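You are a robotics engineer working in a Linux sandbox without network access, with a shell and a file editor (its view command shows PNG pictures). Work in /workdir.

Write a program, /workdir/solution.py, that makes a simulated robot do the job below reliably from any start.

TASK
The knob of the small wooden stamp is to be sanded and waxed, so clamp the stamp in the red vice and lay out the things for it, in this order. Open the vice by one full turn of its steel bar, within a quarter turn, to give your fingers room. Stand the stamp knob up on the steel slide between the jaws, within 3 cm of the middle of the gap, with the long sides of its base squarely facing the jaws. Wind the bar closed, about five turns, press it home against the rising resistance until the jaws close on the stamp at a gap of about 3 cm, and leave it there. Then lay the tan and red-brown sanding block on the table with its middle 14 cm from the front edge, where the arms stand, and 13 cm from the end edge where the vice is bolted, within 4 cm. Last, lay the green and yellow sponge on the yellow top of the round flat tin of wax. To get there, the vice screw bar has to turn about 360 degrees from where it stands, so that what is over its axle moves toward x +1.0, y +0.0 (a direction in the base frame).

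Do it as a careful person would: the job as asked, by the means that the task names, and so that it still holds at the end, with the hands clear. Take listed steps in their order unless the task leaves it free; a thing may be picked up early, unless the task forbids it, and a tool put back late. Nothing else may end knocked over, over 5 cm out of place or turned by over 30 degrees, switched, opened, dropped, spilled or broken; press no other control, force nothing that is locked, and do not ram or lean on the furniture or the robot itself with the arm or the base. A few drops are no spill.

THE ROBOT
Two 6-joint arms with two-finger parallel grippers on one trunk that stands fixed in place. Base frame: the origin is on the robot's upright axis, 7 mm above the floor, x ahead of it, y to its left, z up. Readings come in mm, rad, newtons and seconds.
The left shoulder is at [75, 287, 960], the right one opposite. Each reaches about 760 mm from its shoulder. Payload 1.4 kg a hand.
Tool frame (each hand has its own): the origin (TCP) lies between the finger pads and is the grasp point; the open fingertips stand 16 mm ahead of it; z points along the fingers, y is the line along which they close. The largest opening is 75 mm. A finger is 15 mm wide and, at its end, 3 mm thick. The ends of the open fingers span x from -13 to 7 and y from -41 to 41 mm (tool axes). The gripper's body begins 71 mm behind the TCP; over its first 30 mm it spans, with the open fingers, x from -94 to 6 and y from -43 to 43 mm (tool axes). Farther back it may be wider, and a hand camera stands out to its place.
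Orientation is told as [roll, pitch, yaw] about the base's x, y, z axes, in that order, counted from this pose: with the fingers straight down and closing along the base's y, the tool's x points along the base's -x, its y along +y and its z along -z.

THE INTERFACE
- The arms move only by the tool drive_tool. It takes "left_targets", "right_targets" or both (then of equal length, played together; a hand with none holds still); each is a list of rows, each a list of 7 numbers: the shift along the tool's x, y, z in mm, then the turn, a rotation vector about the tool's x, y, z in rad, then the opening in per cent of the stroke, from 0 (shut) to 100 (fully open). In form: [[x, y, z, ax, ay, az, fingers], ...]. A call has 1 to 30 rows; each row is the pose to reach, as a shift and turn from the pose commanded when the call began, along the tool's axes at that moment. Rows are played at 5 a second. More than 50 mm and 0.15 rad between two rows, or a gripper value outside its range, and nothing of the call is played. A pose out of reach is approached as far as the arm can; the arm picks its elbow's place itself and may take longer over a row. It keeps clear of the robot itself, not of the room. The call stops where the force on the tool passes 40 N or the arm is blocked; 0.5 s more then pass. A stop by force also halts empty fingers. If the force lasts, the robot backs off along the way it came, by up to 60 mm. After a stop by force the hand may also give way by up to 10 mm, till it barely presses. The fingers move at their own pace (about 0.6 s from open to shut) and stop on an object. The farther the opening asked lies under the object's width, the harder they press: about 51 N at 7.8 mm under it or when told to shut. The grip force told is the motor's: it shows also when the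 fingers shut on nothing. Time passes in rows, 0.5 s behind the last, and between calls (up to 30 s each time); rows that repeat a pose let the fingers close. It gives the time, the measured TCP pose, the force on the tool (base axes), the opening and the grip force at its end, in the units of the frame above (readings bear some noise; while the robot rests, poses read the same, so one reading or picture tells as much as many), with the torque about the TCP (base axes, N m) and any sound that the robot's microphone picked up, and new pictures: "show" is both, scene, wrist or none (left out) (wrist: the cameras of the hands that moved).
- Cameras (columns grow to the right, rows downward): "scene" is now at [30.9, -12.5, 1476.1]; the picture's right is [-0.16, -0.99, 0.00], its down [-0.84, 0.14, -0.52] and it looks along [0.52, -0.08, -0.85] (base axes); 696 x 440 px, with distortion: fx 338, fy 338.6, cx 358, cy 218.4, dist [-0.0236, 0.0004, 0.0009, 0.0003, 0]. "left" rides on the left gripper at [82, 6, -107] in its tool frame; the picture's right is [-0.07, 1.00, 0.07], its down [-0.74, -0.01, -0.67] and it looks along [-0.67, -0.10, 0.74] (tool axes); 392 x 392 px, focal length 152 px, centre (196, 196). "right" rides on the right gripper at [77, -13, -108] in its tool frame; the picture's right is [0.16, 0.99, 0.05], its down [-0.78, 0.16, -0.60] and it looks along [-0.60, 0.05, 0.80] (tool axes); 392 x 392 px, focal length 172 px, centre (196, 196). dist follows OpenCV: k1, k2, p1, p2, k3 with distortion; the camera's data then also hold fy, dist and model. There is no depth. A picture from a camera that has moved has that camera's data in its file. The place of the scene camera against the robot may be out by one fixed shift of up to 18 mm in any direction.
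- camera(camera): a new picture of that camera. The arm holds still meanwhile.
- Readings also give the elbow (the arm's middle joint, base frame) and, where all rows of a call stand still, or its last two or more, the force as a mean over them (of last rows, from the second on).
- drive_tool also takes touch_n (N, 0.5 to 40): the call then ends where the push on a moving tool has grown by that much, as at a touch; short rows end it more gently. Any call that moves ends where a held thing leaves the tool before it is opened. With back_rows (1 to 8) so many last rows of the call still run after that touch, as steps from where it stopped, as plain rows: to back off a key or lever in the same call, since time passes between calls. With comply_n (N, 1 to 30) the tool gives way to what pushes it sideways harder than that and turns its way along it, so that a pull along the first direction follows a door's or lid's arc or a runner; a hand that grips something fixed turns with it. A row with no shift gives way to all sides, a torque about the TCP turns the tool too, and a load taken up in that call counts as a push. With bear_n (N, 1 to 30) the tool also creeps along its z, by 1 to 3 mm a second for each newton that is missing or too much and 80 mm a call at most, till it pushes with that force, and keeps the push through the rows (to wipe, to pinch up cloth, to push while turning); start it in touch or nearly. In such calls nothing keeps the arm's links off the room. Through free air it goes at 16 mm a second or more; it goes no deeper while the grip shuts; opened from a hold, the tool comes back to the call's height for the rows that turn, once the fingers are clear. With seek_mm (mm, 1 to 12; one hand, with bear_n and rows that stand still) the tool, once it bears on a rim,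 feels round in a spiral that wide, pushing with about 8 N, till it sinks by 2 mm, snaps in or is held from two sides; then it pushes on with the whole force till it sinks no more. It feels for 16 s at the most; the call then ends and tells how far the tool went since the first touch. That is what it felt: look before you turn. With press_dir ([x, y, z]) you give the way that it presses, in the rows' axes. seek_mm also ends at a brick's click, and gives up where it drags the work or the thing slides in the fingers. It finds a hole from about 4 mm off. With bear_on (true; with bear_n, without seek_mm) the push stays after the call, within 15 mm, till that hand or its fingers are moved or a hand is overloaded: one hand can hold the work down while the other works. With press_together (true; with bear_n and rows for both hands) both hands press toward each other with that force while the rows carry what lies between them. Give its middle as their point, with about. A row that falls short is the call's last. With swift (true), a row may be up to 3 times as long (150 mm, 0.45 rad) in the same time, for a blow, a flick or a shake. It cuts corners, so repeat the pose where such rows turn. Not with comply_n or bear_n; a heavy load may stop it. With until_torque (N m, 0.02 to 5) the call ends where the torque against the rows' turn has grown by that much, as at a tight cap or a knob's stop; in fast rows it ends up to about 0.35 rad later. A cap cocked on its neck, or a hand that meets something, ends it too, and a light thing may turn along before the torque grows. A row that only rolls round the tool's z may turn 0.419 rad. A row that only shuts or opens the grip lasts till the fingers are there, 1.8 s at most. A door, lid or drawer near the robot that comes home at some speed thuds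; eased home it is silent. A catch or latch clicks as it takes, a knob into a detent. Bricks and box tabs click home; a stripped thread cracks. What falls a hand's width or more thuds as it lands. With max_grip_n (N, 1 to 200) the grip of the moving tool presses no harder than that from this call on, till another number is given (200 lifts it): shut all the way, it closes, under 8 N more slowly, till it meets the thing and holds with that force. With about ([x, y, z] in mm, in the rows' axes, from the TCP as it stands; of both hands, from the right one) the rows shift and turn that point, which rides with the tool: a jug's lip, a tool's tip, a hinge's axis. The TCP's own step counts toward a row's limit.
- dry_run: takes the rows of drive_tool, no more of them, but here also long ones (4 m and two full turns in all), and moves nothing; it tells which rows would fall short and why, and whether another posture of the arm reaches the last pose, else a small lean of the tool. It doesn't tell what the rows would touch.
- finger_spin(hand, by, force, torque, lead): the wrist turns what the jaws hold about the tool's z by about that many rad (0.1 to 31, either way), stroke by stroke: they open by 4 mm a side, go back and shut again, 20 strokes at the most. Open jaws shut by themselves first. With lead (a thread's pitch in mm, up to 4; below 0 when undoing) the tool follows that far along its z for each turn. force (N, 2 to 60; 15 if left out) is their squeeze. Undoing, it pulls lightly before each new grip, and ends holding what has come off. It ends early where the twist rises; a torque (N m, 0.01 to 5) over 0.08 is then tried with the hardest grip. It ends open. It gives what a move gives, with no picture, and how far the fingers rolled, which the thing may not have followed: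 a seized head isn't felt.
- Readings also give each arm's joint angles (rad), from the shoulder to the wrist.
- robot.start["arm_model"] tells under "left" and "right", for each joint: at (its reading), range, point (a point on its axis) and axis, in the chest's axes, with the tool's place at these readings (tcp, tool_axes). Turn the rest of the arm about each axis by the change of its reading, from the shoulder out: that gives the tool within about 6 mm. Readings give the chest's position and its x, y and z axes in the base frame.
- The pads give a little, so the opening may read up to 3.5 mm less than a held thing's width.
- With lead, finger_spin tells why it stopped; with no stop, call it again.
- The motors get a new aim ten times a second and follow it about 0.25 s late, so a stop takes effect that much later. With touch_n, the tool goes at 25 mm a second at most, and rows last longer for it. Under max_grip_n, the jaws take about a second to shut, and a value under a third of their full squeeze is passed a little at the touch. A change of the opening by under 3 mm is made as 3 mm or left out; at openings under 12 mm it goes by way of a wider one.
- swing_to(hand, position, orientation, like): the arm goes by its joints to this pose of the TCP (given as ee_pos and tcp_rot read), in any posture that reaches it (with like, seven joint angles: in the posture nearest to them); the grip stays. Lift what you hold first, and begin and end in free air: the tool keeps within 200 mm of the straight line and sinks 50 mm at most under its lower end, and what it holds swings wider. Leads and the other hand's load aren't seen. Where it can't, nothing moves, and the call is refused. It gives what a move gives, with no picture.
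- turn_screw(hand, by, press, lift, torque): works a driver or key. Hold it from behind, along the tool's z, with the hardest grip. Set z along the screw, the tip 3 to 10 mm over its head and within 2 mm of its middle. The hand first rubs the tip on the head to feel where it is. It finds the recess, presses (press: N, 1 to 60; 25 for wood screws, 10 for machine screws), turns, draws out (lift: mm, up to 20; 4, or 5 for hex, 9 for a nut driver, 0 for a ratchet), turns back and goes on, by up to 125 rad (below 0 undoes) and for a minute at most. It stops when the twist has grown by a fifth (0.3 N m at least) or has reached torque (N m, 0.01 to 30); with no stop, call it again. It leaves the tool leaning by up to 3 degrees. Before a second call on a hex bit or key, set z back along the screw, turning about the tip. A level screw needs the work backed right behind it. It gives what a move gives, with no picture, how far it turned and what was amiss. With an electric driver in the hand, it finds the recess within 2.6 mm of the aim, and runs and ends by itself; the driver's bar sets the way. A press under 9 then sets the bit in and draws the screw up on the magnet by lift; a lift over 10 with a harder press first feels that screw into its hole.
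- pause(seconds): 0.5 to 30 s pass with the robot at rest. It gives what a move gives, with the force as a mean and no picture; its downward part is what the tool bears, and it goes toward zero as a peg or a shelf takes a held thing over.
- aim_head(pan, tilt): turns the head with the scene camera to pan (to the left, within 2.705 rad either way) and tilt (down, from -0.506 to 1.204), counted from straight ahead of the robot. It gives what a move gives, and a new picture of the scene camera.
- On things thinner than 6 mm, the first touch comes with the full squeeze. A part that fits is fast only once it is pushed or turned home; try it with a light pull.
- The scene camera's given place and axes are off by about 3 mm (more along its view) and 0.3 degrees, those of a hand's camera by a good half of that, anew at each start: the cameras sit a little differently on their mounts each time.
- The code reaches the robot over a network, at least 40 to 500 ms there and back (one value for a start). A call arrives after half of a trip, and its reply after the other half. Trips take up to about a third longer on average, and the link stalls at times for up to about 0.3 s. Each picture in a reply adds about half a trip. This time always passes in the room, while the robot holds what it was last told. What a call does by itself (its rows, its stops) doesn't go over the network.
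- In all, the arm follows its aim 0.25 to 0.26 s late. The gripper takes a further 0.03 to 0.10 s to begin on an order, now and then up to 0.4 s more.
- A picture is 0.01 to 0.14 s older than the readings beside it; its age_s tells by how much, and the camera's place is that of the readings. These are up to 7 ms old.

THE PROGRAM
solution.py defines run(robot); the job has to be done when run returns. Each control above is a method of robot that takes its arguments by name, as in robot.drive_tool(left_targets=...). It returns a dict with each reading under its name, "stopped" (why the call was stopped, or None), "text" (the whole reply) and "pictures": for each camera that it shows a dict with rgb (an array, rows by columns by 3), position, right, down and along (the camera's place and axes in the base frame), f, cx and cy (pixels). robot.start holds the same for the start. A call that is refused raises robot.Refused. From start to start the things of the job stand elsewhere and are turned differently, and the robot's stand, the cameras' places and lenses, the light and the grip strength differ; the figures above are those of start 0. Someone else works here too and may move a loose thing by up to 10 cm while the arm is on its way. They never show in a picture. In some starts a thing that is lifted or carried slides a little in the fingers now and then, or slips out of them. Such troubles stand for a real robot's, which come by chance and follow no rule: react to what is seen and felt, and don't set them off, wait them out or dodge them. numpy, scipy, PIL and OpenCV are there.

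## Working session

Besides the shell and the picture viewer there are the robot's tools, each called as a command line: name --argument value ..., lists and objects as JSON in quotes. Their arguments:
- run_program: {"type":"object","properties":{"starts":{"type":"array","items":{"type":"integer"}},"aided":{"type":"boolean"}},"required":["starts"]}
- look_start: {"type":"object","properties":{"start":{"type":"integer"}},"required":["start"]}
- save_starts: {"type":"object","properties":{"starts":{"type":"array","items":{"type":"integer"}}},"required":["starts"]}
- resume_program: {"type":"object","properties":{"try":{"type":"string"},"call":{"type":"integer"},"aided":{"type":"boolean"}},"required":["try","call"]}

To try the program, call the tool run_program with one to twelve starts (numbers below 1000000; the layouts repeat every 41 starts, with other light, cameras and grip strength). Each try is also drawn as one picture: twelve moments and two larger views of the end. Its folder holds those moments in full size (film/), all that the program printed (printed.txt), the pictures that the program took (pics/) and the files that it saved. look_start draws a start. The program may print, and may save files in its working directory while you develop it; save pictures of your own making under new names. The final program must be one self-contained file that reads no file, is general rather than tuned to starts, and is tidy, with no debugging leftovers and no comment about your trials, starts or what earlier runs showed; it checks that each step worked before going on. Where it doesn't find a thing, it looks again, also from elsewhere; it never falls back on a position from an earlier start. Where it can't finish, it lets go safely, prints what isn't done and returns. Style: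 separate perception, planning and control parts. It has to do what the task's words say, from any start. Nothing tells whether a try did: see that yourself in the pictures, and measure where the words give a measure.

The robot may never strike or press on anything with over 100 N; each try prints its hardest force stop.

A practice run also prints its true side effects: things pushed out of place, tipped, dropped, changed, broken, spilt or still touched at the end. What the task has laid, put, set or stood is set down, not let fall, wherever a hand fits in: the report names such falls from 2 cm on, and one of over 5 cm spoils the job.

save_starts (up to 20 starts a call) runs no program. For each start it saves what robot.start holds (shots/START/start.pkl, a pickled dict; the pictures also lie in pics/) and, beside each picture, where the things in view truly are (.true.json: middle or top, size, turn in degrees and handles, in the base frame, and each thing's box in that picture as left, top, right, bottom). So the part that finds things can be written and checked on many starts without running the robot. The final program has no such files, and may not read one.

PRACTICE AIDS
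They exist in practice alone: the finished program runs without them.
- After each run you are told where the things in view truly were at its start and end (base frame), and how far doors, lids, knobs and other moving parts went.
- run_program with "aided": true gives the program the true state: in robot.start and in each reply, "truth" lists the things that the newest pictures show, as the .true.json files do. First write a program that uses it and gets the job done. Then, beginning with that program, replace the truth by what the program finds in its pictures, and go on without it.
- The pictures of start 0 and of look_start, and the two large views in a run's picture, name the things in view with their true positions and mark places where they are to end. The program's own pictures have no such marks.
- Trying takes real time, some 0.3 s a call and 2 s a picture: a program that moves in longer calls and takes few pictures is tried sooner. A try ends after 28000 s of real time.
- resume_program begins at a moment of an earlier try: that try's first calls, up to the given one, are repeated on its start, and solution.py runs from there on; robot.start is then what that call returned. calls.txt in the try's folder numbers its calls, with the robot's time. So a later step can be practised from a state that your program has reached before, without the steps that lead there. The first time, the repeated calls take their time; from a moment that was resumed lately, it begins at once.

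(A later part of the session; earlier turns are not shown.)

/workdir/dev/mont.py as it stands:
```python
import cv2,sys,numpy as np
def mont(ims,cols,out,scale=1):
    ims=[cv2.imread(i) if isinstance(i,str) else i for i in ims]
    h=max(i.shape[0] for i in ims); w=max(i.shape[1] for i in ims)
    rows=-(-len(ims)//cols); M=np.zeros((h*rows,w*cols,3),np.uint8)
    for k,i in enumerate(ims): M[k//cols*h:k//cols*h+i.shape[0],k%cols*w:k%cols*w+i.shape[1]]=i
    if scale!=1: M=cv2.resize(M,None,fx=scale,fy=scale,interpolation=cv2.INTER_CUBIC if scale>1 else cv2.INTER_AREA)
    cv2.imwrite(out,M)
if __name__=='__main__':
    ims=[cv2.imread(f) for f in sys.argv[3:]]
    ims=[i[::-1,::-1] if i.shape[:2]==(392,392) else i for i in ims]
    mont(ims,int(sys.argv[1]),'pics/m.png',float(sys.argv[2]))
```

run_program --starts '[288,294,295,303,306,308,311,312,314,315,327,356]'

```text
start 288: the program ran to its end; ended at 899 s after 629 calls; force stops 0; side effects: none; picture: runs/046_start288/film.png
truly, at the start (base frame, mm): vice screw bar middle [705.0, -201.0, 873.0], turned to 3400.0 degrees (shut 0.0, open 200.0); grade stamp middle [576.0, 89.0, 865.0], turned 49.0 degrees; vice jaw middle [707.0, -122.0, 898.0], slid to 59.5 (shut 0.0, open 84.0); sanding block middle [752.0, 256.0, 840.0], turned 129.0 degrees; right front corner of the table top [467.0, 174.0, 825.0], turned -91.0 degrees; scouring sponge middle [553.0, 232.0, 842.0]; tin of table wax middle [408.0, 323.0, 836.0], turned -5.0 degrees; moisture meter middle [700.0, 388.0, 838.0], turned -16.0 degrees
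truly, at the end (base frame, mm): vice screw bar middle [706.0, -170.0, 873.0], turned to 1637.8 degrees (shut 0.0, open 200.0); grade stamp middle [699.0, -78.0, 930.0], turned 1.0 degrees; vice jaw middle [708.0, -91.0, 898.0], slid to 28.7 (shut 0.0, open 84.0); sanding block middle [464.0, 64.0, 840.0], turned 128.0 degrees; right front corner of the table top [467.0, 174.0, 825.0], turned -91.0 degrees; scouring sponge middle [411.0, 326.0, 864.0]; tin of table wax middle [408.0, 323.0, 836.0], turned -5.0 degrees
truly, parts that move: vice screw bar turns from 0 (shut) to 200 (open) degrees: 3400 at the start, 1637.8 to 3763.4 on the way, 1637.8 at the end; vice jaw slides from 0 (shut) to 84 (open) mm: 59.5 at the start, 28.7 to 65.9 on the way, 28.7 at the end; moisture meter power key slides from 0 (shut) to 2 (open) mm: -0 at the start, -0 to -0 on the way, -0 at the end; sander switch turns from -22 (shut) to 22 (open) degrees: -22 at the start, -22 to -22 on the way, -22 at the end; sanding disc turns from 0 (shut) to 360 (open) degrees: 0 at the start, 0 to 0 on the way, 0 at the end
The job is done.

start 294: the program ran to its end; ended at 955 s after 564 calls; force stops 0; side effects: none; picture: runs/046_start294/film.png
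truly, at the start (base frame, mm): vice screw bar middle [658.0, -262.0, 876.0], turned to 3400.0 degrees (shut 0.0, open 200.0); grade stamp middle [531.0, -68.0, 868.0], turned -99.0 degrees; vice jaw middle [660.0, -184.0, 902.0], slid to 59.5 (shut 0.0, open 84.0); sanding block middle [695.0, 141.0, 844.0], turned -72.0 degrees; right front corner of the table top [421.0, 113.0, 828.0], turned -91.0 degrees; scouring sponge middle [541.0, 253.0, 845.0]; tin of table wax middle [394.0, 221.0, 839.0], turned 22.0 degrees; moisture meter middle [638.0, 358.0, 842.0], turned -31.0 degrees
truly, at the end (base frame, mm): vice screw bar middle [659.0, -231.0, 876.0], turned to 1612.6 degrees (shut 0.0, open 200.0); grade stamp middle [659.0, -138.0, 934.0], turned 7.0 degrees; vice jaw middle [661.0, -152.0, 902.0], slid to 28.2 (shut 0.0, open 84.0); sanding block middle [421.0, -2.0, 844.0], turned -75.0 degrees; right front corner of the table top [421.0, 113.0, 828.0], turned -91.0 degrees; scouring sponge middle [397.0, 220.0, 867.0]; tin of table wax middle [394.0, 221.0, 839.0], turned 22.0 degrees
truly, parts that move: vice screw bar turns from 0 (shut) to 200 (open) degrees: 3400 at the start, 1612.6 to 3756.2 on the way, 1612.6 at the end; vice jaw slides from 0 (shut) to 84 (open) mm: 59.5 at the start, 28.2 to 65.7 on the way, 28.2 at the end; sander switch turns from -22 (shut) to 22 (open) degrees: -22 at the start, -22 to -22 on the way, -22 at the end; moisture meter power key slides from 0 (shut) to 2 (open) mm: -0 at the start, -0 to -0 on the way, -0 at the end; sanding disc turns from 0 (shut) to 360 (open) degrees: 0 at the start, 0 to 0 on the way, 0 at the end
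The job is done.

start 295: the program ran to its end; ended at 751 s after 575 calls; force stops 0; side effects: none; picture: runs/046_start295/film.png
truly, at the start (base frame, mm): vice screw bar middle [649.0, -197.0, 870.0], turned to 3400.0 degrees (shut 0.0, open 200.0); grade stamp middle [469.0, 106.0, 861.0], turned 170.0 degrees; vice jaw middle [652.0, -118.0, 895.0], slid to 59.7 (shut 0.0, open 84.0); sanding block middle [620.0, 144.0, 837.0], turned 94.0 degrees; right front corner of the table top [414.0, 182.0, 821.0], turned -92.0 degrees; scouring sponge middle [528.0, 326.0, 838.0]; tin of table wax middle [358.0, 236.0, 832.0], turned -65.0 degrees; moisture meter middle [644.0, 379.0, 835.0], turned -49.0 degrees
truly, at the end (base frame, mm): vice screw bar middle [651.0, -166.0, 870.0], turned to 1626.4 degrees (shut 0.0, open 200.0); grade stamp middle [650.0, -72.0, 928.0], turned 174.0 degrees; vice jaw middle [653.0, -87.0, 895.0], slid to 28.6 (shut 0.0, open 84.0); sanding block middle [418.0, 70.0, 837.0], turned 109.0 degrees; right front corner of the table top [414.0, 182.0, 821.0], turned -92.0 degrees; scouring sponge middle [363.0, 230.0, 860.0]; tin of table wax middle [358.0, 236.0, 832.0], turned -65.0 degrees
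truly, parts that move: vice screw bar turns from 0 (shut) to 200 (open) degrees: 3400 at the start, 1626.2 to 3755.7 on the way, 1626.4 at the end; vice jaw slides from 0 (shut) to 84 (open) mm: 59.7 at the start, 28.6 to 66 on the way, 28.6 at the end; sander switch turns from -22 (shut) to 22 (open) degrees: -22 at the start, -22 to -22 on the way, -22 at the end; moisture meter power key slides from 0 (shut) to 2 (open) mm: -0 at the start, -0 to -0 on the way, -0 at the end; sanding disc turns from 0 (shut) to 360 (open) degrees: 0 at the start, 0 to 0 on the way, 0 at the end
The job is done.

start 303: the program ran to its end; ended at 956 s after 616 calls; force stops 0; side effects: none; picture: runs/046_start303/film.png
truly, at the start (base frame, mm): vice screw bar middle [711.0, -267.0, 875.0], turned to 3400.0 degrees (shut 0.0, open 200.0); grade stamp middle [505.0, -17.0, 867.0], turned -144.0 degrees; vice jaw middle [709.0, -188.0, 900.0], slid to 59.6 (shut 0.0, open 84.0); sanding block middle [696.0, 178.0, 841.0], turned -96.0 degrees; right front corner of the table top [452.0, 95.0, 827.0], turned -88.0 degrees; scouring sponge middle [541.0, 200.0, 844.0]; tin of table wax middle [350.0, 255.0, 838.0], turned 89.0 degrees; moisture meter power key middle [740.0, 367.0, 853.0], slid to -0.0 (shut 0.0, open 2.0); moisture meter middle [755.0, 337.0, 840.0], turned -63.0 degrees
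truly, at the end (base frame, mm): vice screw bar middle [710.0, -235.0, 875.0], turned to 1618.6 degrees (shut 0.0, open 200.0); grade stamp middle [699.0, -144.0, 932.0], turned 173.0 degrees; vice jaw middle [708.0, -157.0, 900.0], slid to 28.4 (shut 0.0, open 84.0); sanding block middle [456.0, -19.0, 841.0], turned -67.0 degrees; right front corner of the table top [452.0, 95.0, 827.0], turned -88.0 degrees; scouring sponge middle [346.0, 253.0, 866.0]; tin of table wax middle [350.0, 255.0, 838.0], turned 89.0 degrees
truly, parts that move: vice screw bar turns from 0 (shut) to 200 (open) degrees: 3400 at the start, 1618.6 to 3756.8 on the way, 1618.6 at the end; vice jaw slides from 0 (shut) to 84 (open) mm: 59.6 at the start, 28.4 to 65.8 on the way, 28.4 at the end; moisture meter power key slides from 0 (shut) to 2 (open) mm: -0 at the start, -0 to -0 on the way, -0 at the end; sander switch turns from -22 (shut) to 22 (open) degrees: -22 at the start, -22 to -22 on the way, -22 at the end; sanding disc turns from 0 (shut) to 360 (open) degrees: 0 at the start, 0 to 0 on the way, 0 at the end
The job is done.

start 306: the program ran to its end; ended at 1029 s after 676 calls; force stops 0; side effects: none; picture: runs/046_start306/film.png
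truly, at the start (base frame, mm): vice screw bar middle [683.0, -221.0, 873.0], turned to 3400.0 degrees (shut 0.0, open 200.0); grade stamp middle [534.0, -24.0, 865.0], turned -85.0 degrees; vice jaw middle [686.0, -142.0, 898.0], slid to 59.6 (shut 0.0, open 84.0); sanding block middle [757.0, 193.0, 841.0], turned -84.0 degrees; right front corner of the table top [449.0, 157.0, 825.0], turned -92.0 degrees; scouring sponge middle [571.0, 247.0, 842.0]; tin of table wax middle [376.0, 258.0, 836.0], turned 58.0 degrees; moisture meter power key middle [677.0, 388.0, 851.0], slid to -0.0 (shut 0.0, open 2.0); moisture meter middle [709.0, 376.0, 838.0], turned -20.0 degrees
truly, at the end (base frame, mm): vice screw bar middle [684.0, -190.0, 873.0], turned to 1636.8 degrees (shut 0.0, open 200.0); grade stamp middle [681.0, -97.0, 931.0], turned -3.0 degrees; vice jaw middle [687.0, -111.0, 898.0], slid to 28.7 (shut 0.0, open 84.0); sanding block middle [439.0, 46.0, 841.0], turned -67.0 degrees; right front corner of the table top [449.0, 157.0, 825.0], turned -92.0 degrees; scouring sponge middle [373.0, 256.0, 864.0]; tin of table wax middle [376.0, 258.0, 836.0], turned 58.0 degrees
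truly, parts that move: vice screw bar turns from 0 (shut) to 200 (open) degrees: 3400 at the start, 1636.8 to 3755.2 on the way, 1636.8 at the end; vice jaw slides from 0 (shut) to 84 (open) mm: 59.6 at the start, 28.7 to 65.8 on the way, 28.7 at the end; moisture meter power key slides from 0 (shut) to 2 (open) mm: -0 at the start, -0 to -0 on the way, -0 at the end; sander switch turns from -22 (shut) to 22 (open) degrees: -22 at the start, -22 to -22 on the way, -22 at the end; sanding disc turns from 0 (shut) to 360 (open) degrees: 0 at the start, 0 to 0 on the way, 0 at the end
The job is done.

start 308: the program ran to its end; ended at 846 s after 638 calls; force stops 0; side effects: none; picture: runs/046_start308/film.png
truly, at the start (base frame, mm): vice screw bar middle [706.0, -217.0, 864.0], turned to 3400.0 degrees (shut 0.0, open 200.0); grade stamp middle [547.0, 60.0, 856.0], turned 91.0 degrees; vice jaw middle [701.0, -139.0, 889.0], slid to 59.1 (shut 0.0, open 83.0); sanding block middle [765.0, 254.0, 831.0], turned -73.0 degrees; right front corner of the table top [435.0, 130.0, 816.0], turned -86.0 degrees; scouring sponge middle [524.0, 250.0, 833.0]; tin of table wax middle [369.0, 208.0, 827.0], turned -121.0 degrees; moisture meter middle [599.0, 414.0, 830.0], turned -87.0 degrees
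truly, at the end (base frame, mm): vice screw bar middle [704.0, -186.0, 864.0], turned to 1629.5 degrees (shut 0.0, open 200.0); grade stamp middle [700.0, -94.0, 922.0], turned 3.0 degrees; vice jaw middle [698.0, -109.0, 889.0], slid to 28.3 (shut 0.0, open 83.0); sanding block middle [444.0, 19.0, 831.0], turned -74.0 degrees; right front corner of the table top [435.0, 130.0, 816.0], turned -86.0 degrees; scouring sponge middle [372.0, 204.0, 855.0]; tin of table wax middle [369.0, 208.0, 827.0], turned -121.0 degrees
truly, parts that move: vice screw bar turns from 0 (shut) to 200 (open) degrees: 3400 at the start, 1629.5 to 3756.5 on the way, 1629.5 at the end; vice jaw slides from 0 (shut) to 83 (open) mm: 59.1 at the start, 28.3 to 65.3 on the way, 28.3 at the end; sander switch turns from -22 (shut) to 22 (open) degrees: -22 at the start, -22 to -22 on the way, -22 at the end; moisture meter power key slides from 0 (shut) to 2 (open) mm: -0 at the start, -0 to -0 on the way, -0 at the end; sanding disc turns from 0 (shut) to 360 (open) degrees: 0 at the start, 0 to 0 on the way, 0 at the end
The job is done.

start 311: the program ran to its end; ended at 721 s after 531 calls; force stops 0; side effects: none; picture: runs/046_start311/film.png
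truly, at the start (base frame, mm): vice screw bar middle [666.0, -181.0, 869.0], turned to 3400.0 degrees (shut 0.0, open 200.0); grade stamp middle [517.0, 207.0, 861.0], turned -130.0 degrees; vice jaw middle [661.0, -103.0, 894.0], slid to 59.5 (shut 0.0, open 84.0); sanding block middle [656.0, 303.0, 837.0], turned -169.0 degrees; right front corner of the table top [397.0, 173.0, 821.0], turned -87.0 degrees; scouring sponge middle [436.0, 338.0, 838.0]; tin of table wax middle [404.0, 203.0, 832.0], turned 101.0 degrees; moisture meter middle [659.0, 434.0, 834.0], turned -45.0 degrees
truly, at the end (base frame, mm): vice screw bar middle [664.0, -150.0, 869.0], turned to 1626.7 degrees (shut 0.0, open 200.0); grade stamp middle [650.0, -57.0, 927.0], turned 180.0 degrees; vice jaw middle [659.0, -72.0, 894.0], slid to 28.5 (shut 0.0, open 84.0); sanding block middle [399.0, 61.0, 837.0], turned 175.0 degrees; right front corner of the table top [397.0, 173.0, 821.0], turned -87.0 degrees; scouring sponge middle [406.0, 202.0, 860.0]; tin of table wax middle [404.0, 203.0, 832.0], turned 101.0 degrees
truly, parts that move: vice screw bar turns from 0 (shut) to 200 (open) degrees: 3400 at the start, 1626.4 to 3755 on the way, 1626.7 at the end; vice jaw slides from 0 (shut) to 84 (open) mm: 59.5 at the start, 28.5 to 65.7 on the way, 28.5 at the end; sander switch turns from -22 (shut) to 22 (open) degrees: -22 at the start, -22 to -22 on the way, -22 at the end; moisture meter power key slides from 0 (shut) to 2 (open) mm: -0 at the start, -0 to -0 on the way, -0 at the end; sanding disc turns from 0 (shut) to 360 (open) degrees: 0 at the start, 0 to 0 on the way, 0 at the end
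The job is done.

start 312: the program ran to its end; ended at 762 s after 581 calls; force stops 0; side effects: none; picture: runs/046_start312/film.png
truly, at the start (base frame, mm): vice screw bar middle [706.0, -197.0, 857.0], turned to 3400.0 degrees (shut 0.0, open 200.0); grade stamp middle [518.0, -44.0, 849.0], turned 2.0 degrees; vice jaw middle [706.0, -119.0, 882.0], slid to 59.2 (shut 0.0, open 84.0); sanding block middle [743.0, 238.0, 824.0], turned 1.0 degrees; right front corner of the table top [463.0, 173.0, 809.0], turned -90.0 degrees; scouring sponge middle [549.0, 326.0, 826.0]; tin of table wax middle [410.0, 341.0, 820.0], turned -57.0 degrees
truly, at the end (base frame, mm): vice screw bar middle [706.0, -166.0, 857.0], turned to 1633.1 degrees (shut 0.0, open 200.0); grade stamp middle [702.0, -74.0, 914.0], turned -5.0 degrees; vice jaw middle [706.0, -88.0, 882.0], slid to 28.4 (shut 0.0, open 84.0); sanding block middle [466.0, 60.0, 824.0], turned -17.0 degrees; right front corner of the table top [463.0, 173.0, 809.0], turned -90.0 degrees; scouring sponge middle [411.0, 339.0, 848.0]; tin of table wax middle [410.0, 341.0, 820.0], turned -57.0 degrees
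truly, parts that move: vice screw bar turns from 0 (shut) to 200 (open) degrees: 3400 at the start, 1633.1 to 3752.3 on the way, 1633.1 at the end; vice jaw slides from 0 (shut) to 84 (open) mm: 59.2 at the start, 28.4 to 65.3 on the way, 28.4 at the end; sander switch turns from -22 (shut) to 22 (open) degrees: -22 at the start, -22 to -22 on the way, -22 at the end; sanding disc turns from 0 (shut) to 360 (open) degrees: 0 at the start, 0 to 0 on the way, 0 at the end
The job is done.

start 314: the program ran to its end; ended at 814 s after 607 calls; force stops 0; side effects: none; picture: runs/046_start314/film.png
truly, at the start (base frame, mm): vice screw bar middle [726.0, -123.0, 868.0], turned to 3400.0 degrees (shut 0.0, open 200.0); grade stamp middle [511.0, 156.0, 860.0], turned -15.0 degrees; vice jaw middle [717.0, -46.0, 893.0], slid to 59.0 (shut 0.0, open 83.0); sanding block middle [737.0, 282.0, 835.0], turned 82.0 degrees; right front corner of the table top [444.0, 215.0, 820.0], turned -84.0 degrees; scouring sponge middle [535.0, 235.0, 837.0]; tin of table wax middle [399.0, 317.0, 831.0], turned 174.0 degrees; moisture meter middle [639.0, 453.0, 834.0], turned -109.0 degrees
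truly, at the end (base frame, mm): vice screw bar middle [722.0, -92.0, 868.0], turned to 1619.3 degrees (shut 0.0, open 200.0); grade stamp middle [708.0, -3.0, 924.0], turned -3.0 degrees; vice jaw middle [714.0, -15.0, 893.0], slid to 28.1 (shut 0.0, open 83.0); sanding block middle [458.0, 107.0, 835.0], turned 13.0 degrees; right front corner of the table top [444.0, 215.0, 820.0], turned -84.0 degrees; scouring sponge middle [397.0, 317.0, 859.0]; tin of table wax middle [399.0, 317.0, 831.0], turned 174.0 degrees
truly, parts that move: vice screw bar turns from 0 (shut) to 200 (open) degrees: 3400 at the start, 1619.3 to 3751.5 on the way, 1619.3 at the end; vice jaw slides from 0 (shut) to 83 (open) mm: 59 at the start, 28.1 to 65.1 on the way, 28.1 at the end; sander switch turns from -22 (shut) to 22 (open) degrees: -22 at the start, -22 to -22 on the way, -22 at the end; sanding disc turns from 0 (shut) to 360 (open) degrees: 0 at the start, 0 to 0 on the way, 0 at the end; moisture meter power key slides from 0 (shut) to 2 (open) mm: -0 at the start, -0 to -0 on the way, -0 at the end
The job is done.

start 315: the program ran to its end; ended at 1094 s after 619 calls; force stops 0; side effects: none; picture: runs/046_start315/film.png
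truly, at the start (base frame, mm): vice screw bar middle [738.0, -164.0, 855.0], turned to 3400.0 degrees (shut 0.0, open 200.0); grade stamp middle [627.0, -4.0, 846.0], turned 116.0 degrees; vice jaw middle [740.0, -86.0, 880.0], slid to 58.9 (shut 0.0, open 83.0); sanding block middle [759.0, 170.0, 823.0], turned -24.0 degrees; right front corner of the table top [504.0, 209.0, 807.0], turned -92.0 degrees; scouring sponge middle [548.0, 284.0, 824.0]; tin of table wax middle [425.0, 319.0, 818.0], turned 12.0 degrees; moisture meter middle [734.0, 407.0, 820.0], turned -86.0 degrees
truly, at the end (base frame, mm): vice screw bar middle [738.0, -133.0, 855.0], turned to 1620.2 degrees (shut 0.0, open 200.0); grade stamp middle [734.0, -43.0, 911.0], turned 169.0 degrees; vice jaw middle [741.0, -56.0, 880.0], slid to 28.1 (shut 0.0, open 83.0); sanding block middle [513.0, 93.0, 823.0], turned -25.0 degrees; right front corner of the table top [504.0, 209.0, 807.0], turned -92.0 degrees; scouring sponge middle [432.0, 321.0, 846.0]; tin of table wax middle [425.0, 319.0, 818.0], turned 12.0 degrees
truly, parts that move: vice screw bar turns from 0 (shut) to 200 (open) degrees: 3400 at the start, 1620.2 to 3753.9 on the way, 1620.2 at the end; vice jaw slides from 0 (shut) to 83 (open) mm: 58.9 at the start, 28.1 to 65 on the way, 28.1 at the end; moisture meter power key slides from 0 (shut) to 2 (open) mm: -0 at the start, -0 to -0 on the way, -0 at the end; sander switch turns from -22 (shut) to 22 (open) degrees: -22 at the start, -22 to -22 on the way, -22 at the end; sanding disc turns from 0 (shut) to 360 (open) degrees: 0 at the start, 0 to 0 on the way, 0 at the end
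The job is done.

start 327: the program ran to its end; ended at 701 s after 542 calls; force stops 0; side effects: none; picture: runs/046_start327/film.png
truly, at the start (base frame, mm): vice screw bar middle [627.0, -276.0, 875.0], turned to 3400.0 degrees (shut 0.0, open 200.0); grade stamp middle [506.0, 136.0, 867.0], turned 90.0 degrees; vice jaw middle [630.0, -198.0, 901.0], slid to 59.4 (shut 0.0, open 84.0); sanding block middle [690.0, 109.0, 844.0], turned -165.0 degrees; right front corner of the table top [394.0, 101.0, 827.0], turned -92.0 degrees; scouring sponge middle [419.0, 267.0, 844.0]; tin of table wax middle [348.0, 134.0, 838.0], turned -92.0 degrees; moisture meter middle [598.0, 376.0, 841.0], turned -59.0 degrees
truly, at the end (base frame, mm): vice screw bar middle [628.0, -245.0, 875.0], turned to 1628.4 degrees (shut 0.0, open 200.0); grade stamp middle [627.0, -152.0, 933.0], turned -2.0 degrees; vice jaw middle [631.0, -167.0, 901.0], slid to 28.5 (shut 0.0, open 84.0); sanding block middle [391.0, -14.0, 844.0], turned 163.0 degrees; scouring sponge middle [351.0, 133.0, 866.0]; tin of table wax middle [348.0, 134.0, 838.0], turned -92.0 degrees
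truly, parts that move: vice screw bar turns from 0 (shut) to 200 (open) degrees: 3400 at the start, 1628.4 to 3752.9 on the way, 1628.4 at the end; vice jaw slides from 0 (shut) to 84 (open) mm: 59.4 at the start, 28.5 to 65.6 on the way, 28.5 at the end; sander switch turns from -22 (shut) to 22 (open) degrees: -22 at the start, -22 to -22 on the way, -22 at the end; moisture meter power key slides from 0 (shut) to 2 (open) mm: -0 at the start, -0 to -0 on the way, -0 at the end; sanding disc turns from 0 (shut) to 360 (open) degrees: 0 at the start, 0 to 0 on the way, 0 at the end
The job is done.

start 356: the program ran to its end; ended at 867 s after 624 calls; force stops 0; side effects: none; picture: runs/046_start356/film.png
truly, at the start (base frame, mm): vice screw bar middle [738.0, -164.0, 855.0], turned to 3400.0 degrees (shut 0.0, open 200.0); grade stamp middle [627.0, -4.0, 846.0], turned 116.0 degrees; vice jaw middle [740.0, -86.0, 880.0], slid to 58.9 (shut 0.0, open 83.0); sanding block middle [759.0, 170.0, 823.0], turned -24.0 degrees; right front corner of the table top [504.0, 209.0, 807.0], turned -92.0 degrees; scouring sponge middle [548.0, 284.0, 824.0]; tin of table wax middle [425.0, 319.0, 818.0], turned 12.0 degrees; moisture meter middle [734.0, 407.0, 820.0], turned -86.0 degrees
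truly, at the end (base frame, mm): vice screw bar middle [738.0, -133.0, 855.0], turned to 1618.2 degrees (shut 0.0, open 200.0); grade stamp middle [735.0, -42.0, 911.0], turned 169.0 degrees; vice jaw middle [741.0, -56.0, 880.0], slid to 28.0 (shut 0.0, open 83.0); sanding block middle [510.0, 96.0, 823.0], turned -25.0 degrees; right front corner of the table top [504.0, 209.0, 807.0], turned -92.0 degrees; scouring sponge middle [433.0, 317.0, 846.0]; tin of table wax middle [425.0, 319.0, 818.0], turned 12.0 degrees
truly, parts that move: vice screw bar turns from 0 (shut) to 200 (open) degrees: 3400 at the start, 1618.2 to 3752.1 on the way, 1618.2 at the end; vice jaw slides from 0 (shut) to 83 (open) mm: 58.9 at the start, 28 to 65 on the way, 28 at the end; sander switch turns from -22 (shut) to 22 (open) degrees: -22 at the start, -22 to -22 on the way, -22 at the end; sanding disc turns from 0 (shut) to 360 (open) degrees: 0 at the start, 0 to 0 on the way, 0 at the end
The job is done.
```

```bash
cd /workdir && for d in runs/046_*; do echo $d $(grep -c aim_head $d/calls.txt) : $(grep aim_head $d/calls.txt | cut -d' ' -f1 | tail -n +5 | tr '\n' ' '); done
```

```text
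runs/046_start288 11 : 100 526 545 582 583 584 629
runs/046_start294 11 : 101 467 489 530 531 532 564
runs/046_start295 11 : 99 476 496 536 537 538 575
runs/046_start303 12 : 101 491 512 540 580 581 582 616
runs/046_start306 15 : 100 506 527 567 568 569 587 588 636 637 676
runs/046_start308 12 : 100 515 535 554 595 596 597 638
runs/046_start311 10 : 99 459 492 493 494 531
runs/046_start312 10 : 98 505 542 543 544 581
runs/046_start314 11 : 103 512 532 568 569 570 607
runs/046_start315 11 : 100 522 541 579 580 581 619
runs/046_start327 10 : 102 461 500 501 502 542
runs/046_start356 11 : 99 527 546 586 587 588 624
```

```bash
cd /workdir && md5sum solution.py dev/sol.py && python3 dev/t49.py 046_start303:7,6,5,4 046_start306:7,5,3,1; cat dev/t49.py; ls -d */046_start30* 
```

```text
7558ee66f7fcccecef74a6652bf604d7  solution.py
7558ee66f7fcccecef74a6652bf604d7  dev/sol.py
# last N scene pictures of runs: run:N
import sys,glob,cv2,numpy as np
from mont import mont
ims=[]
for a in sys.argv[1:]:
    d,idx=a.split(':'); fs=sorted(glob.glob(f'runs/{d}/pics/*_scene.png'))
    for i in map(int,idx.split(',')):
        f=fs[-i]; im=cv2.imread(f)[110:350,170:490].copy(); cv2.putText(im,d[-3:]+' '+f.split('/')[-1][:3],(2,14),0,.5,(255,255,255),1); ims.append(im)
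mont(ims,4,'pics/m.png',1)
runs/046_start303
runs/046_start306
runs/046_start308
```

View /workdir/pics/m.png

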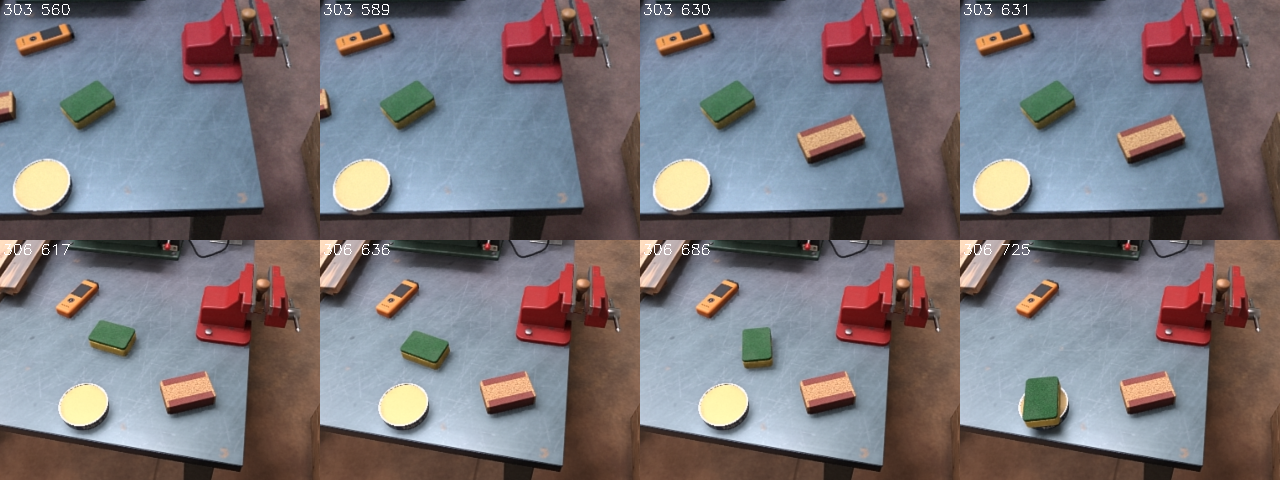

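```bash
cd /workdir && for s in 303 306; do echo == $s; cat runs/046_start$s/printed.txt | tail -20; ls runs/046_start$s; done; sed -n 490,545p runs/046_start303/calls.txt | cut -c1-200; echo ======; sed -n 545,680p runs/046_start306/calls.txt | cut -c1-160
```

```text
== 303
The job is done.
calls.txt
film
film.png
pics
printed.txt
solution.py
== 306
The job is done.
calls.txt
film
film.png
pics
printed.txt
solution.py
490 734.3 s swing_to
491 735.5 s aim_head
492 748.4 s drive_tool
493 755.0 s drive_tool
494 755.2 s camera
495 757.5 s drive_tool
496 758.4 s drive_tool
497 759.6 s drive_tool
498 760.8 s drive_tool
499 761.0 s camera
500 762.7 s drive_tool
501 763.7 s drive_tool
502 764.7 s drive_tool
503 767.0 s drive_tool
504 773.8 s drive_tool
505 775.1 s drive_tool
506 776.5 s drive_tool
507 777.7 s drive_tool
508 778.8 s drive_tool
509 780.0 s drive_tool
510 785.0 s drive_tool
511 785.9 s swing_to
512 787.2 s aim_head
513 792.5 s drive_tool
514 797.6 s drive_tool
515 797.9 s camera
516 799.5 s drive_tool
517 800.7 s drive_tool
518 801.9 s drive_tool
519 803.0 s drive_tool
520 803.3 s camera
521 805.0 s drive_tool
522 806.1 s drive_tool
523 807.1 s drive_tool
524 808.1 s drive_tool
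525 809.2 s drive_tool
526 810.3 s drive_tool
527 811.3 s drive_tool
528 812.6 s drive_tool
529 813.6 s drive_tool
530 814.6 s drive_tool
531 815.5 s drive_tool
532 817.9 s drive_tool
533 819.7 s drive_tool
534 821.7 s drive_tool
535 822.7 s swing_to
536 824.5 s drive_tool
537 826.2 s drive_tool
538 831.2 s drive_tool
539 832.1 s swing_to
540 833.4 s aim_head
541 838.1 s drive_tool
542 843.1 s drive_tool
543 843.5 s camera
544 845.1 s drive_tool
545 846.4 s drive_tool
======
545 818.0 s drive_tool
546 818.9 s drive_tool
547 820.1 s drive_tool
548 821.0 s drive_tool
549 823.2 s drive_tool
550 824.8 s drive_tool
551 826.8 s drive_tool
552 827.7 s drive_tool
553 828.0 s camera
554 830.0 s drive_tool
555 830.9 s drive_tool
556 831.8 s drive_tool
557 832.8 s drive_tool
558 833.8 s drive_tool
559 834.7 s drive_tool
560 835.6 s drive_tool
561 837.5 s drive_tool
562 838.9 s drive_tool
563 840.0 s drive_tool
564 841.1 s drive_tool
565 846.9 s drive_tool
566 847.9 s swing_to
567 849.1 s aim_head
568 852.9 s aim_head
569 856.6 s aim_head
570 863.3 s drive_tool
571 868.9 s drive_tool
572 869.1 s camera
573 870.9 s drive_tool
574 872.1 s drive_tool
575 873.2 s drive_tool
576 873.5 s camera
577 875.1 s drive_tool
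578 876.3 s drive_tool
579 878.2 s drive_tool
580 880.7 s drive_tool
581 882.3 s drive_tool
582 883.4 s drive_tool
583 884.7 s drive_tool
584 885.9 s drive_tool
585 891.5 s drive_tool
586 892.4 s swing_to
587 893.6 s aim_head
588 897.5 s aim_head
589 902.2 s drive_tool
590 906.8 s drive_tool
591 907.0 s camera
592 908.5 s drive_tool
593 909.7 s drive_tool
594 910.8 s drive_tool
595 911.1 s camera
596 912.6 s drive_tool
597 913.6 s drive_tool
598 914.5 s drive_tool
599 915.4 s drive_tool
600 916.4 s drive_tool
601 917.4 s drive_tool
602 918.3 s drive_tool
603 919.5 s drive_tool
604 920.5 s drive_tool
605 921.6 s drive_tool
606 922.6 s drive_tool
607 923.5 s drive_tool
608 924.5 s drive_tool
609 927.7 s drive_tool
610 929.4 s drive_tool
611 931.4 s drive_tool
612 933.2 s drive_tool
613 934.9 s drive_tool
614 937.5 s drive_tool
615 939.2 s drive_tool
616 941.0 s drive_tool
617 941.2 s camera
618 944.3 s drive_tool
619 946.1 s drive_tool
620 947.8 s drive_tool
621 948.1 s camera
622 949.6 s drive_tool
623 951.4 s drive_tool
624 953.1 s drive_tool
625 954.0 s drive_tool
626 955.0 s drive_tool
627 955.9 s drive_tool
628 956.8 s drive_tool
629 957.7 s drive_tool
630 959.9 s drive_tool
631 961.0 s drive_tool
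632 962.1 s drive_tool
633 963.3 s drive_tool
634 968.1 s drive_tool
635 969.0 s swing_to
636 970.2 s aim_head
637 974.1 s aim_head
638 978.5 s drive_tool
639 983.5 s drive_tool
640 983.7 s camera
641 985.6 s drive_tool
642 986.9 s drive_tool
643 988.0 s drive_tool
644 989.1 s drive_tool
645 990.1 s drive_tool
646 990.3 s camera
647 992.4 s drive_tool
648 993.3 s drive_tool
649 994.2 s drive_tool
650 995.2 s drive_tool
651 996.3 s drive_tool
652 997.4 s drive_tool
653 998.6 s drive_tool
654 1001.1 s drive_tool
655 1002.9 s drive_tool
656 1005.6 s drive_tool
657 1005.8 s camera
658 1006.9 s camera
659 1007.2 s camera
660 1008.5 s drive_tool
661 1009.4 s drive_tool
662 1010.4 s drive_tool
663 1011.3 s drive_tool
664 1012.2 s drive_tool
665 1013.2 s drive_tool
666 1014.1 s drive_tool
667 1015.1 s drive_tool
668 1016.0 s drive_tool
669 1016.9 s drive_tool
670 1018.8 s drive_tool
671 1020.0 s drive_tool
672 1021.1 s drive_tool
673 1022.2 s drive_tool
674 1026.2 s drive_tool
675 1027.2 s swing_to
676 1028.4 s aim_head
```

```bash
cd /workdir && md5sum solution.py runs/046_start303/solution.py && ls runs/046_start303/pics | awk -F_ '$1>=535 && $1<=632' | tr '\n' ' '; echo; ls runs/046_start306/pics | awk -F_ '$1>=615' | tr '\n' ' '; echo; grep -n "^def \|^class \|^    def " solution.py | tail -50
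```

```text
7558ee66f7fcccecef74a6652bf604d7  solution.py
7558ee66f7fcccecef74a6652bf604d7  runs/046_start303/solution.py
535_right.json 535_right.png 538_scene.json 538_scene.png 541_left.json 541_left.png 546_left.json 546_left.png 560_scene.json 560_scene.png 563_left.json 563_left.png 568_left.json 568_left.png 589_scene.json 589_scene.png 592_left.json 592_left.png 598_left.json 598_left.png 613_left.json 613_left.png 630_scene.json 630_scene.png 631_scene.json 631_scene.png 632_scene.json 632_scene.png 
615_scene.json 615_scene.png 616_scene.json 616_scene.png 617_scene.json 617_scene.png 620_left.json 620_left.png 624_left.json 624_left.png 635_scene.json 635_scene.png 636_scene.json 636_scene.png 639_left.json 639_left.png 643_left.json 643_left.png 665_left.json 665_left.png 670_left.json 670_left.png 685_scene.json 685_scene.png 686_scene.json 686_scene.png 689_left.json 689_left.png 695_left.json 695_left.png 706_left.json 706_left.png 707_left.json 707_left.png 708_scene.json 708_scene.png 725_scene.json 725_scene.png 
1755:    def bear(self, postures, force):
1764:class Scout:
1767:    def __init__(self, arms, senses, work):
1772:    def park(self, but=None):
1780:    def clear_view(self):
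1787:    def overview(self):
1791:    def hand_view(self, arm, q, anchored=False):
1798:    def table_views(self):
1806:    def gap_views(self, models):
1814:    def locate(self, kind):
1822:    def locate_vice(self):
1832:    def locate_table(self):
1844:    def calibrate_arms(self):
1871:class Winder:
1877:    def __init__(self, arm, senses, work):
1883:    def wind(self, sense, turn):
1902:    def stroke(self, sense, turn):
1920:    def push_round(self, sense, last, limit):
1945:    def bar_views(self):
1952:    def see_turn(self, sense, expected):
1969:class Mover:
1975:    def __init__(self, arms, senses, work):
1979:    def close_in(self, arm, thing, touch):
1998:    def descend(self, arm, q):
2005:    def withdraw(self, arm, height=50):
2008:    def take(self, transfer, thing):
2030:    def holding(self):
2041:    def rolled(self):
2046:    def look_past(self):
2051:    def check_hold(self):
2062:    def posture_for(self, goal, shift=(0, 0, 0)):
2066:    def carry(self, goal):
2080:    def set_down(self, goal):
2105:    def put_back(self):
2114:    def tin_gone(self, goal):
2122:    def move(self, transfer, thing, goals):
2137:    def drag(self, model, postures, end, thing):
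2164:class Job:
2169:    def __init__(self, robot):
2177:    def get_ready(self):
2189:    def bring(self, kind, goals, arrived):
2197:    def advance(self, thing, goals):
2220:    def open_vice(self):
2225:    def stand_stamp(self):
2229:    def stamp_stands(self):
2242:    def close_vice(self):
2253:    def lay_block(self):
2265:    def lay_sponge(self):
2279:    def stand_clear(self):
2289:def run(robot):
```

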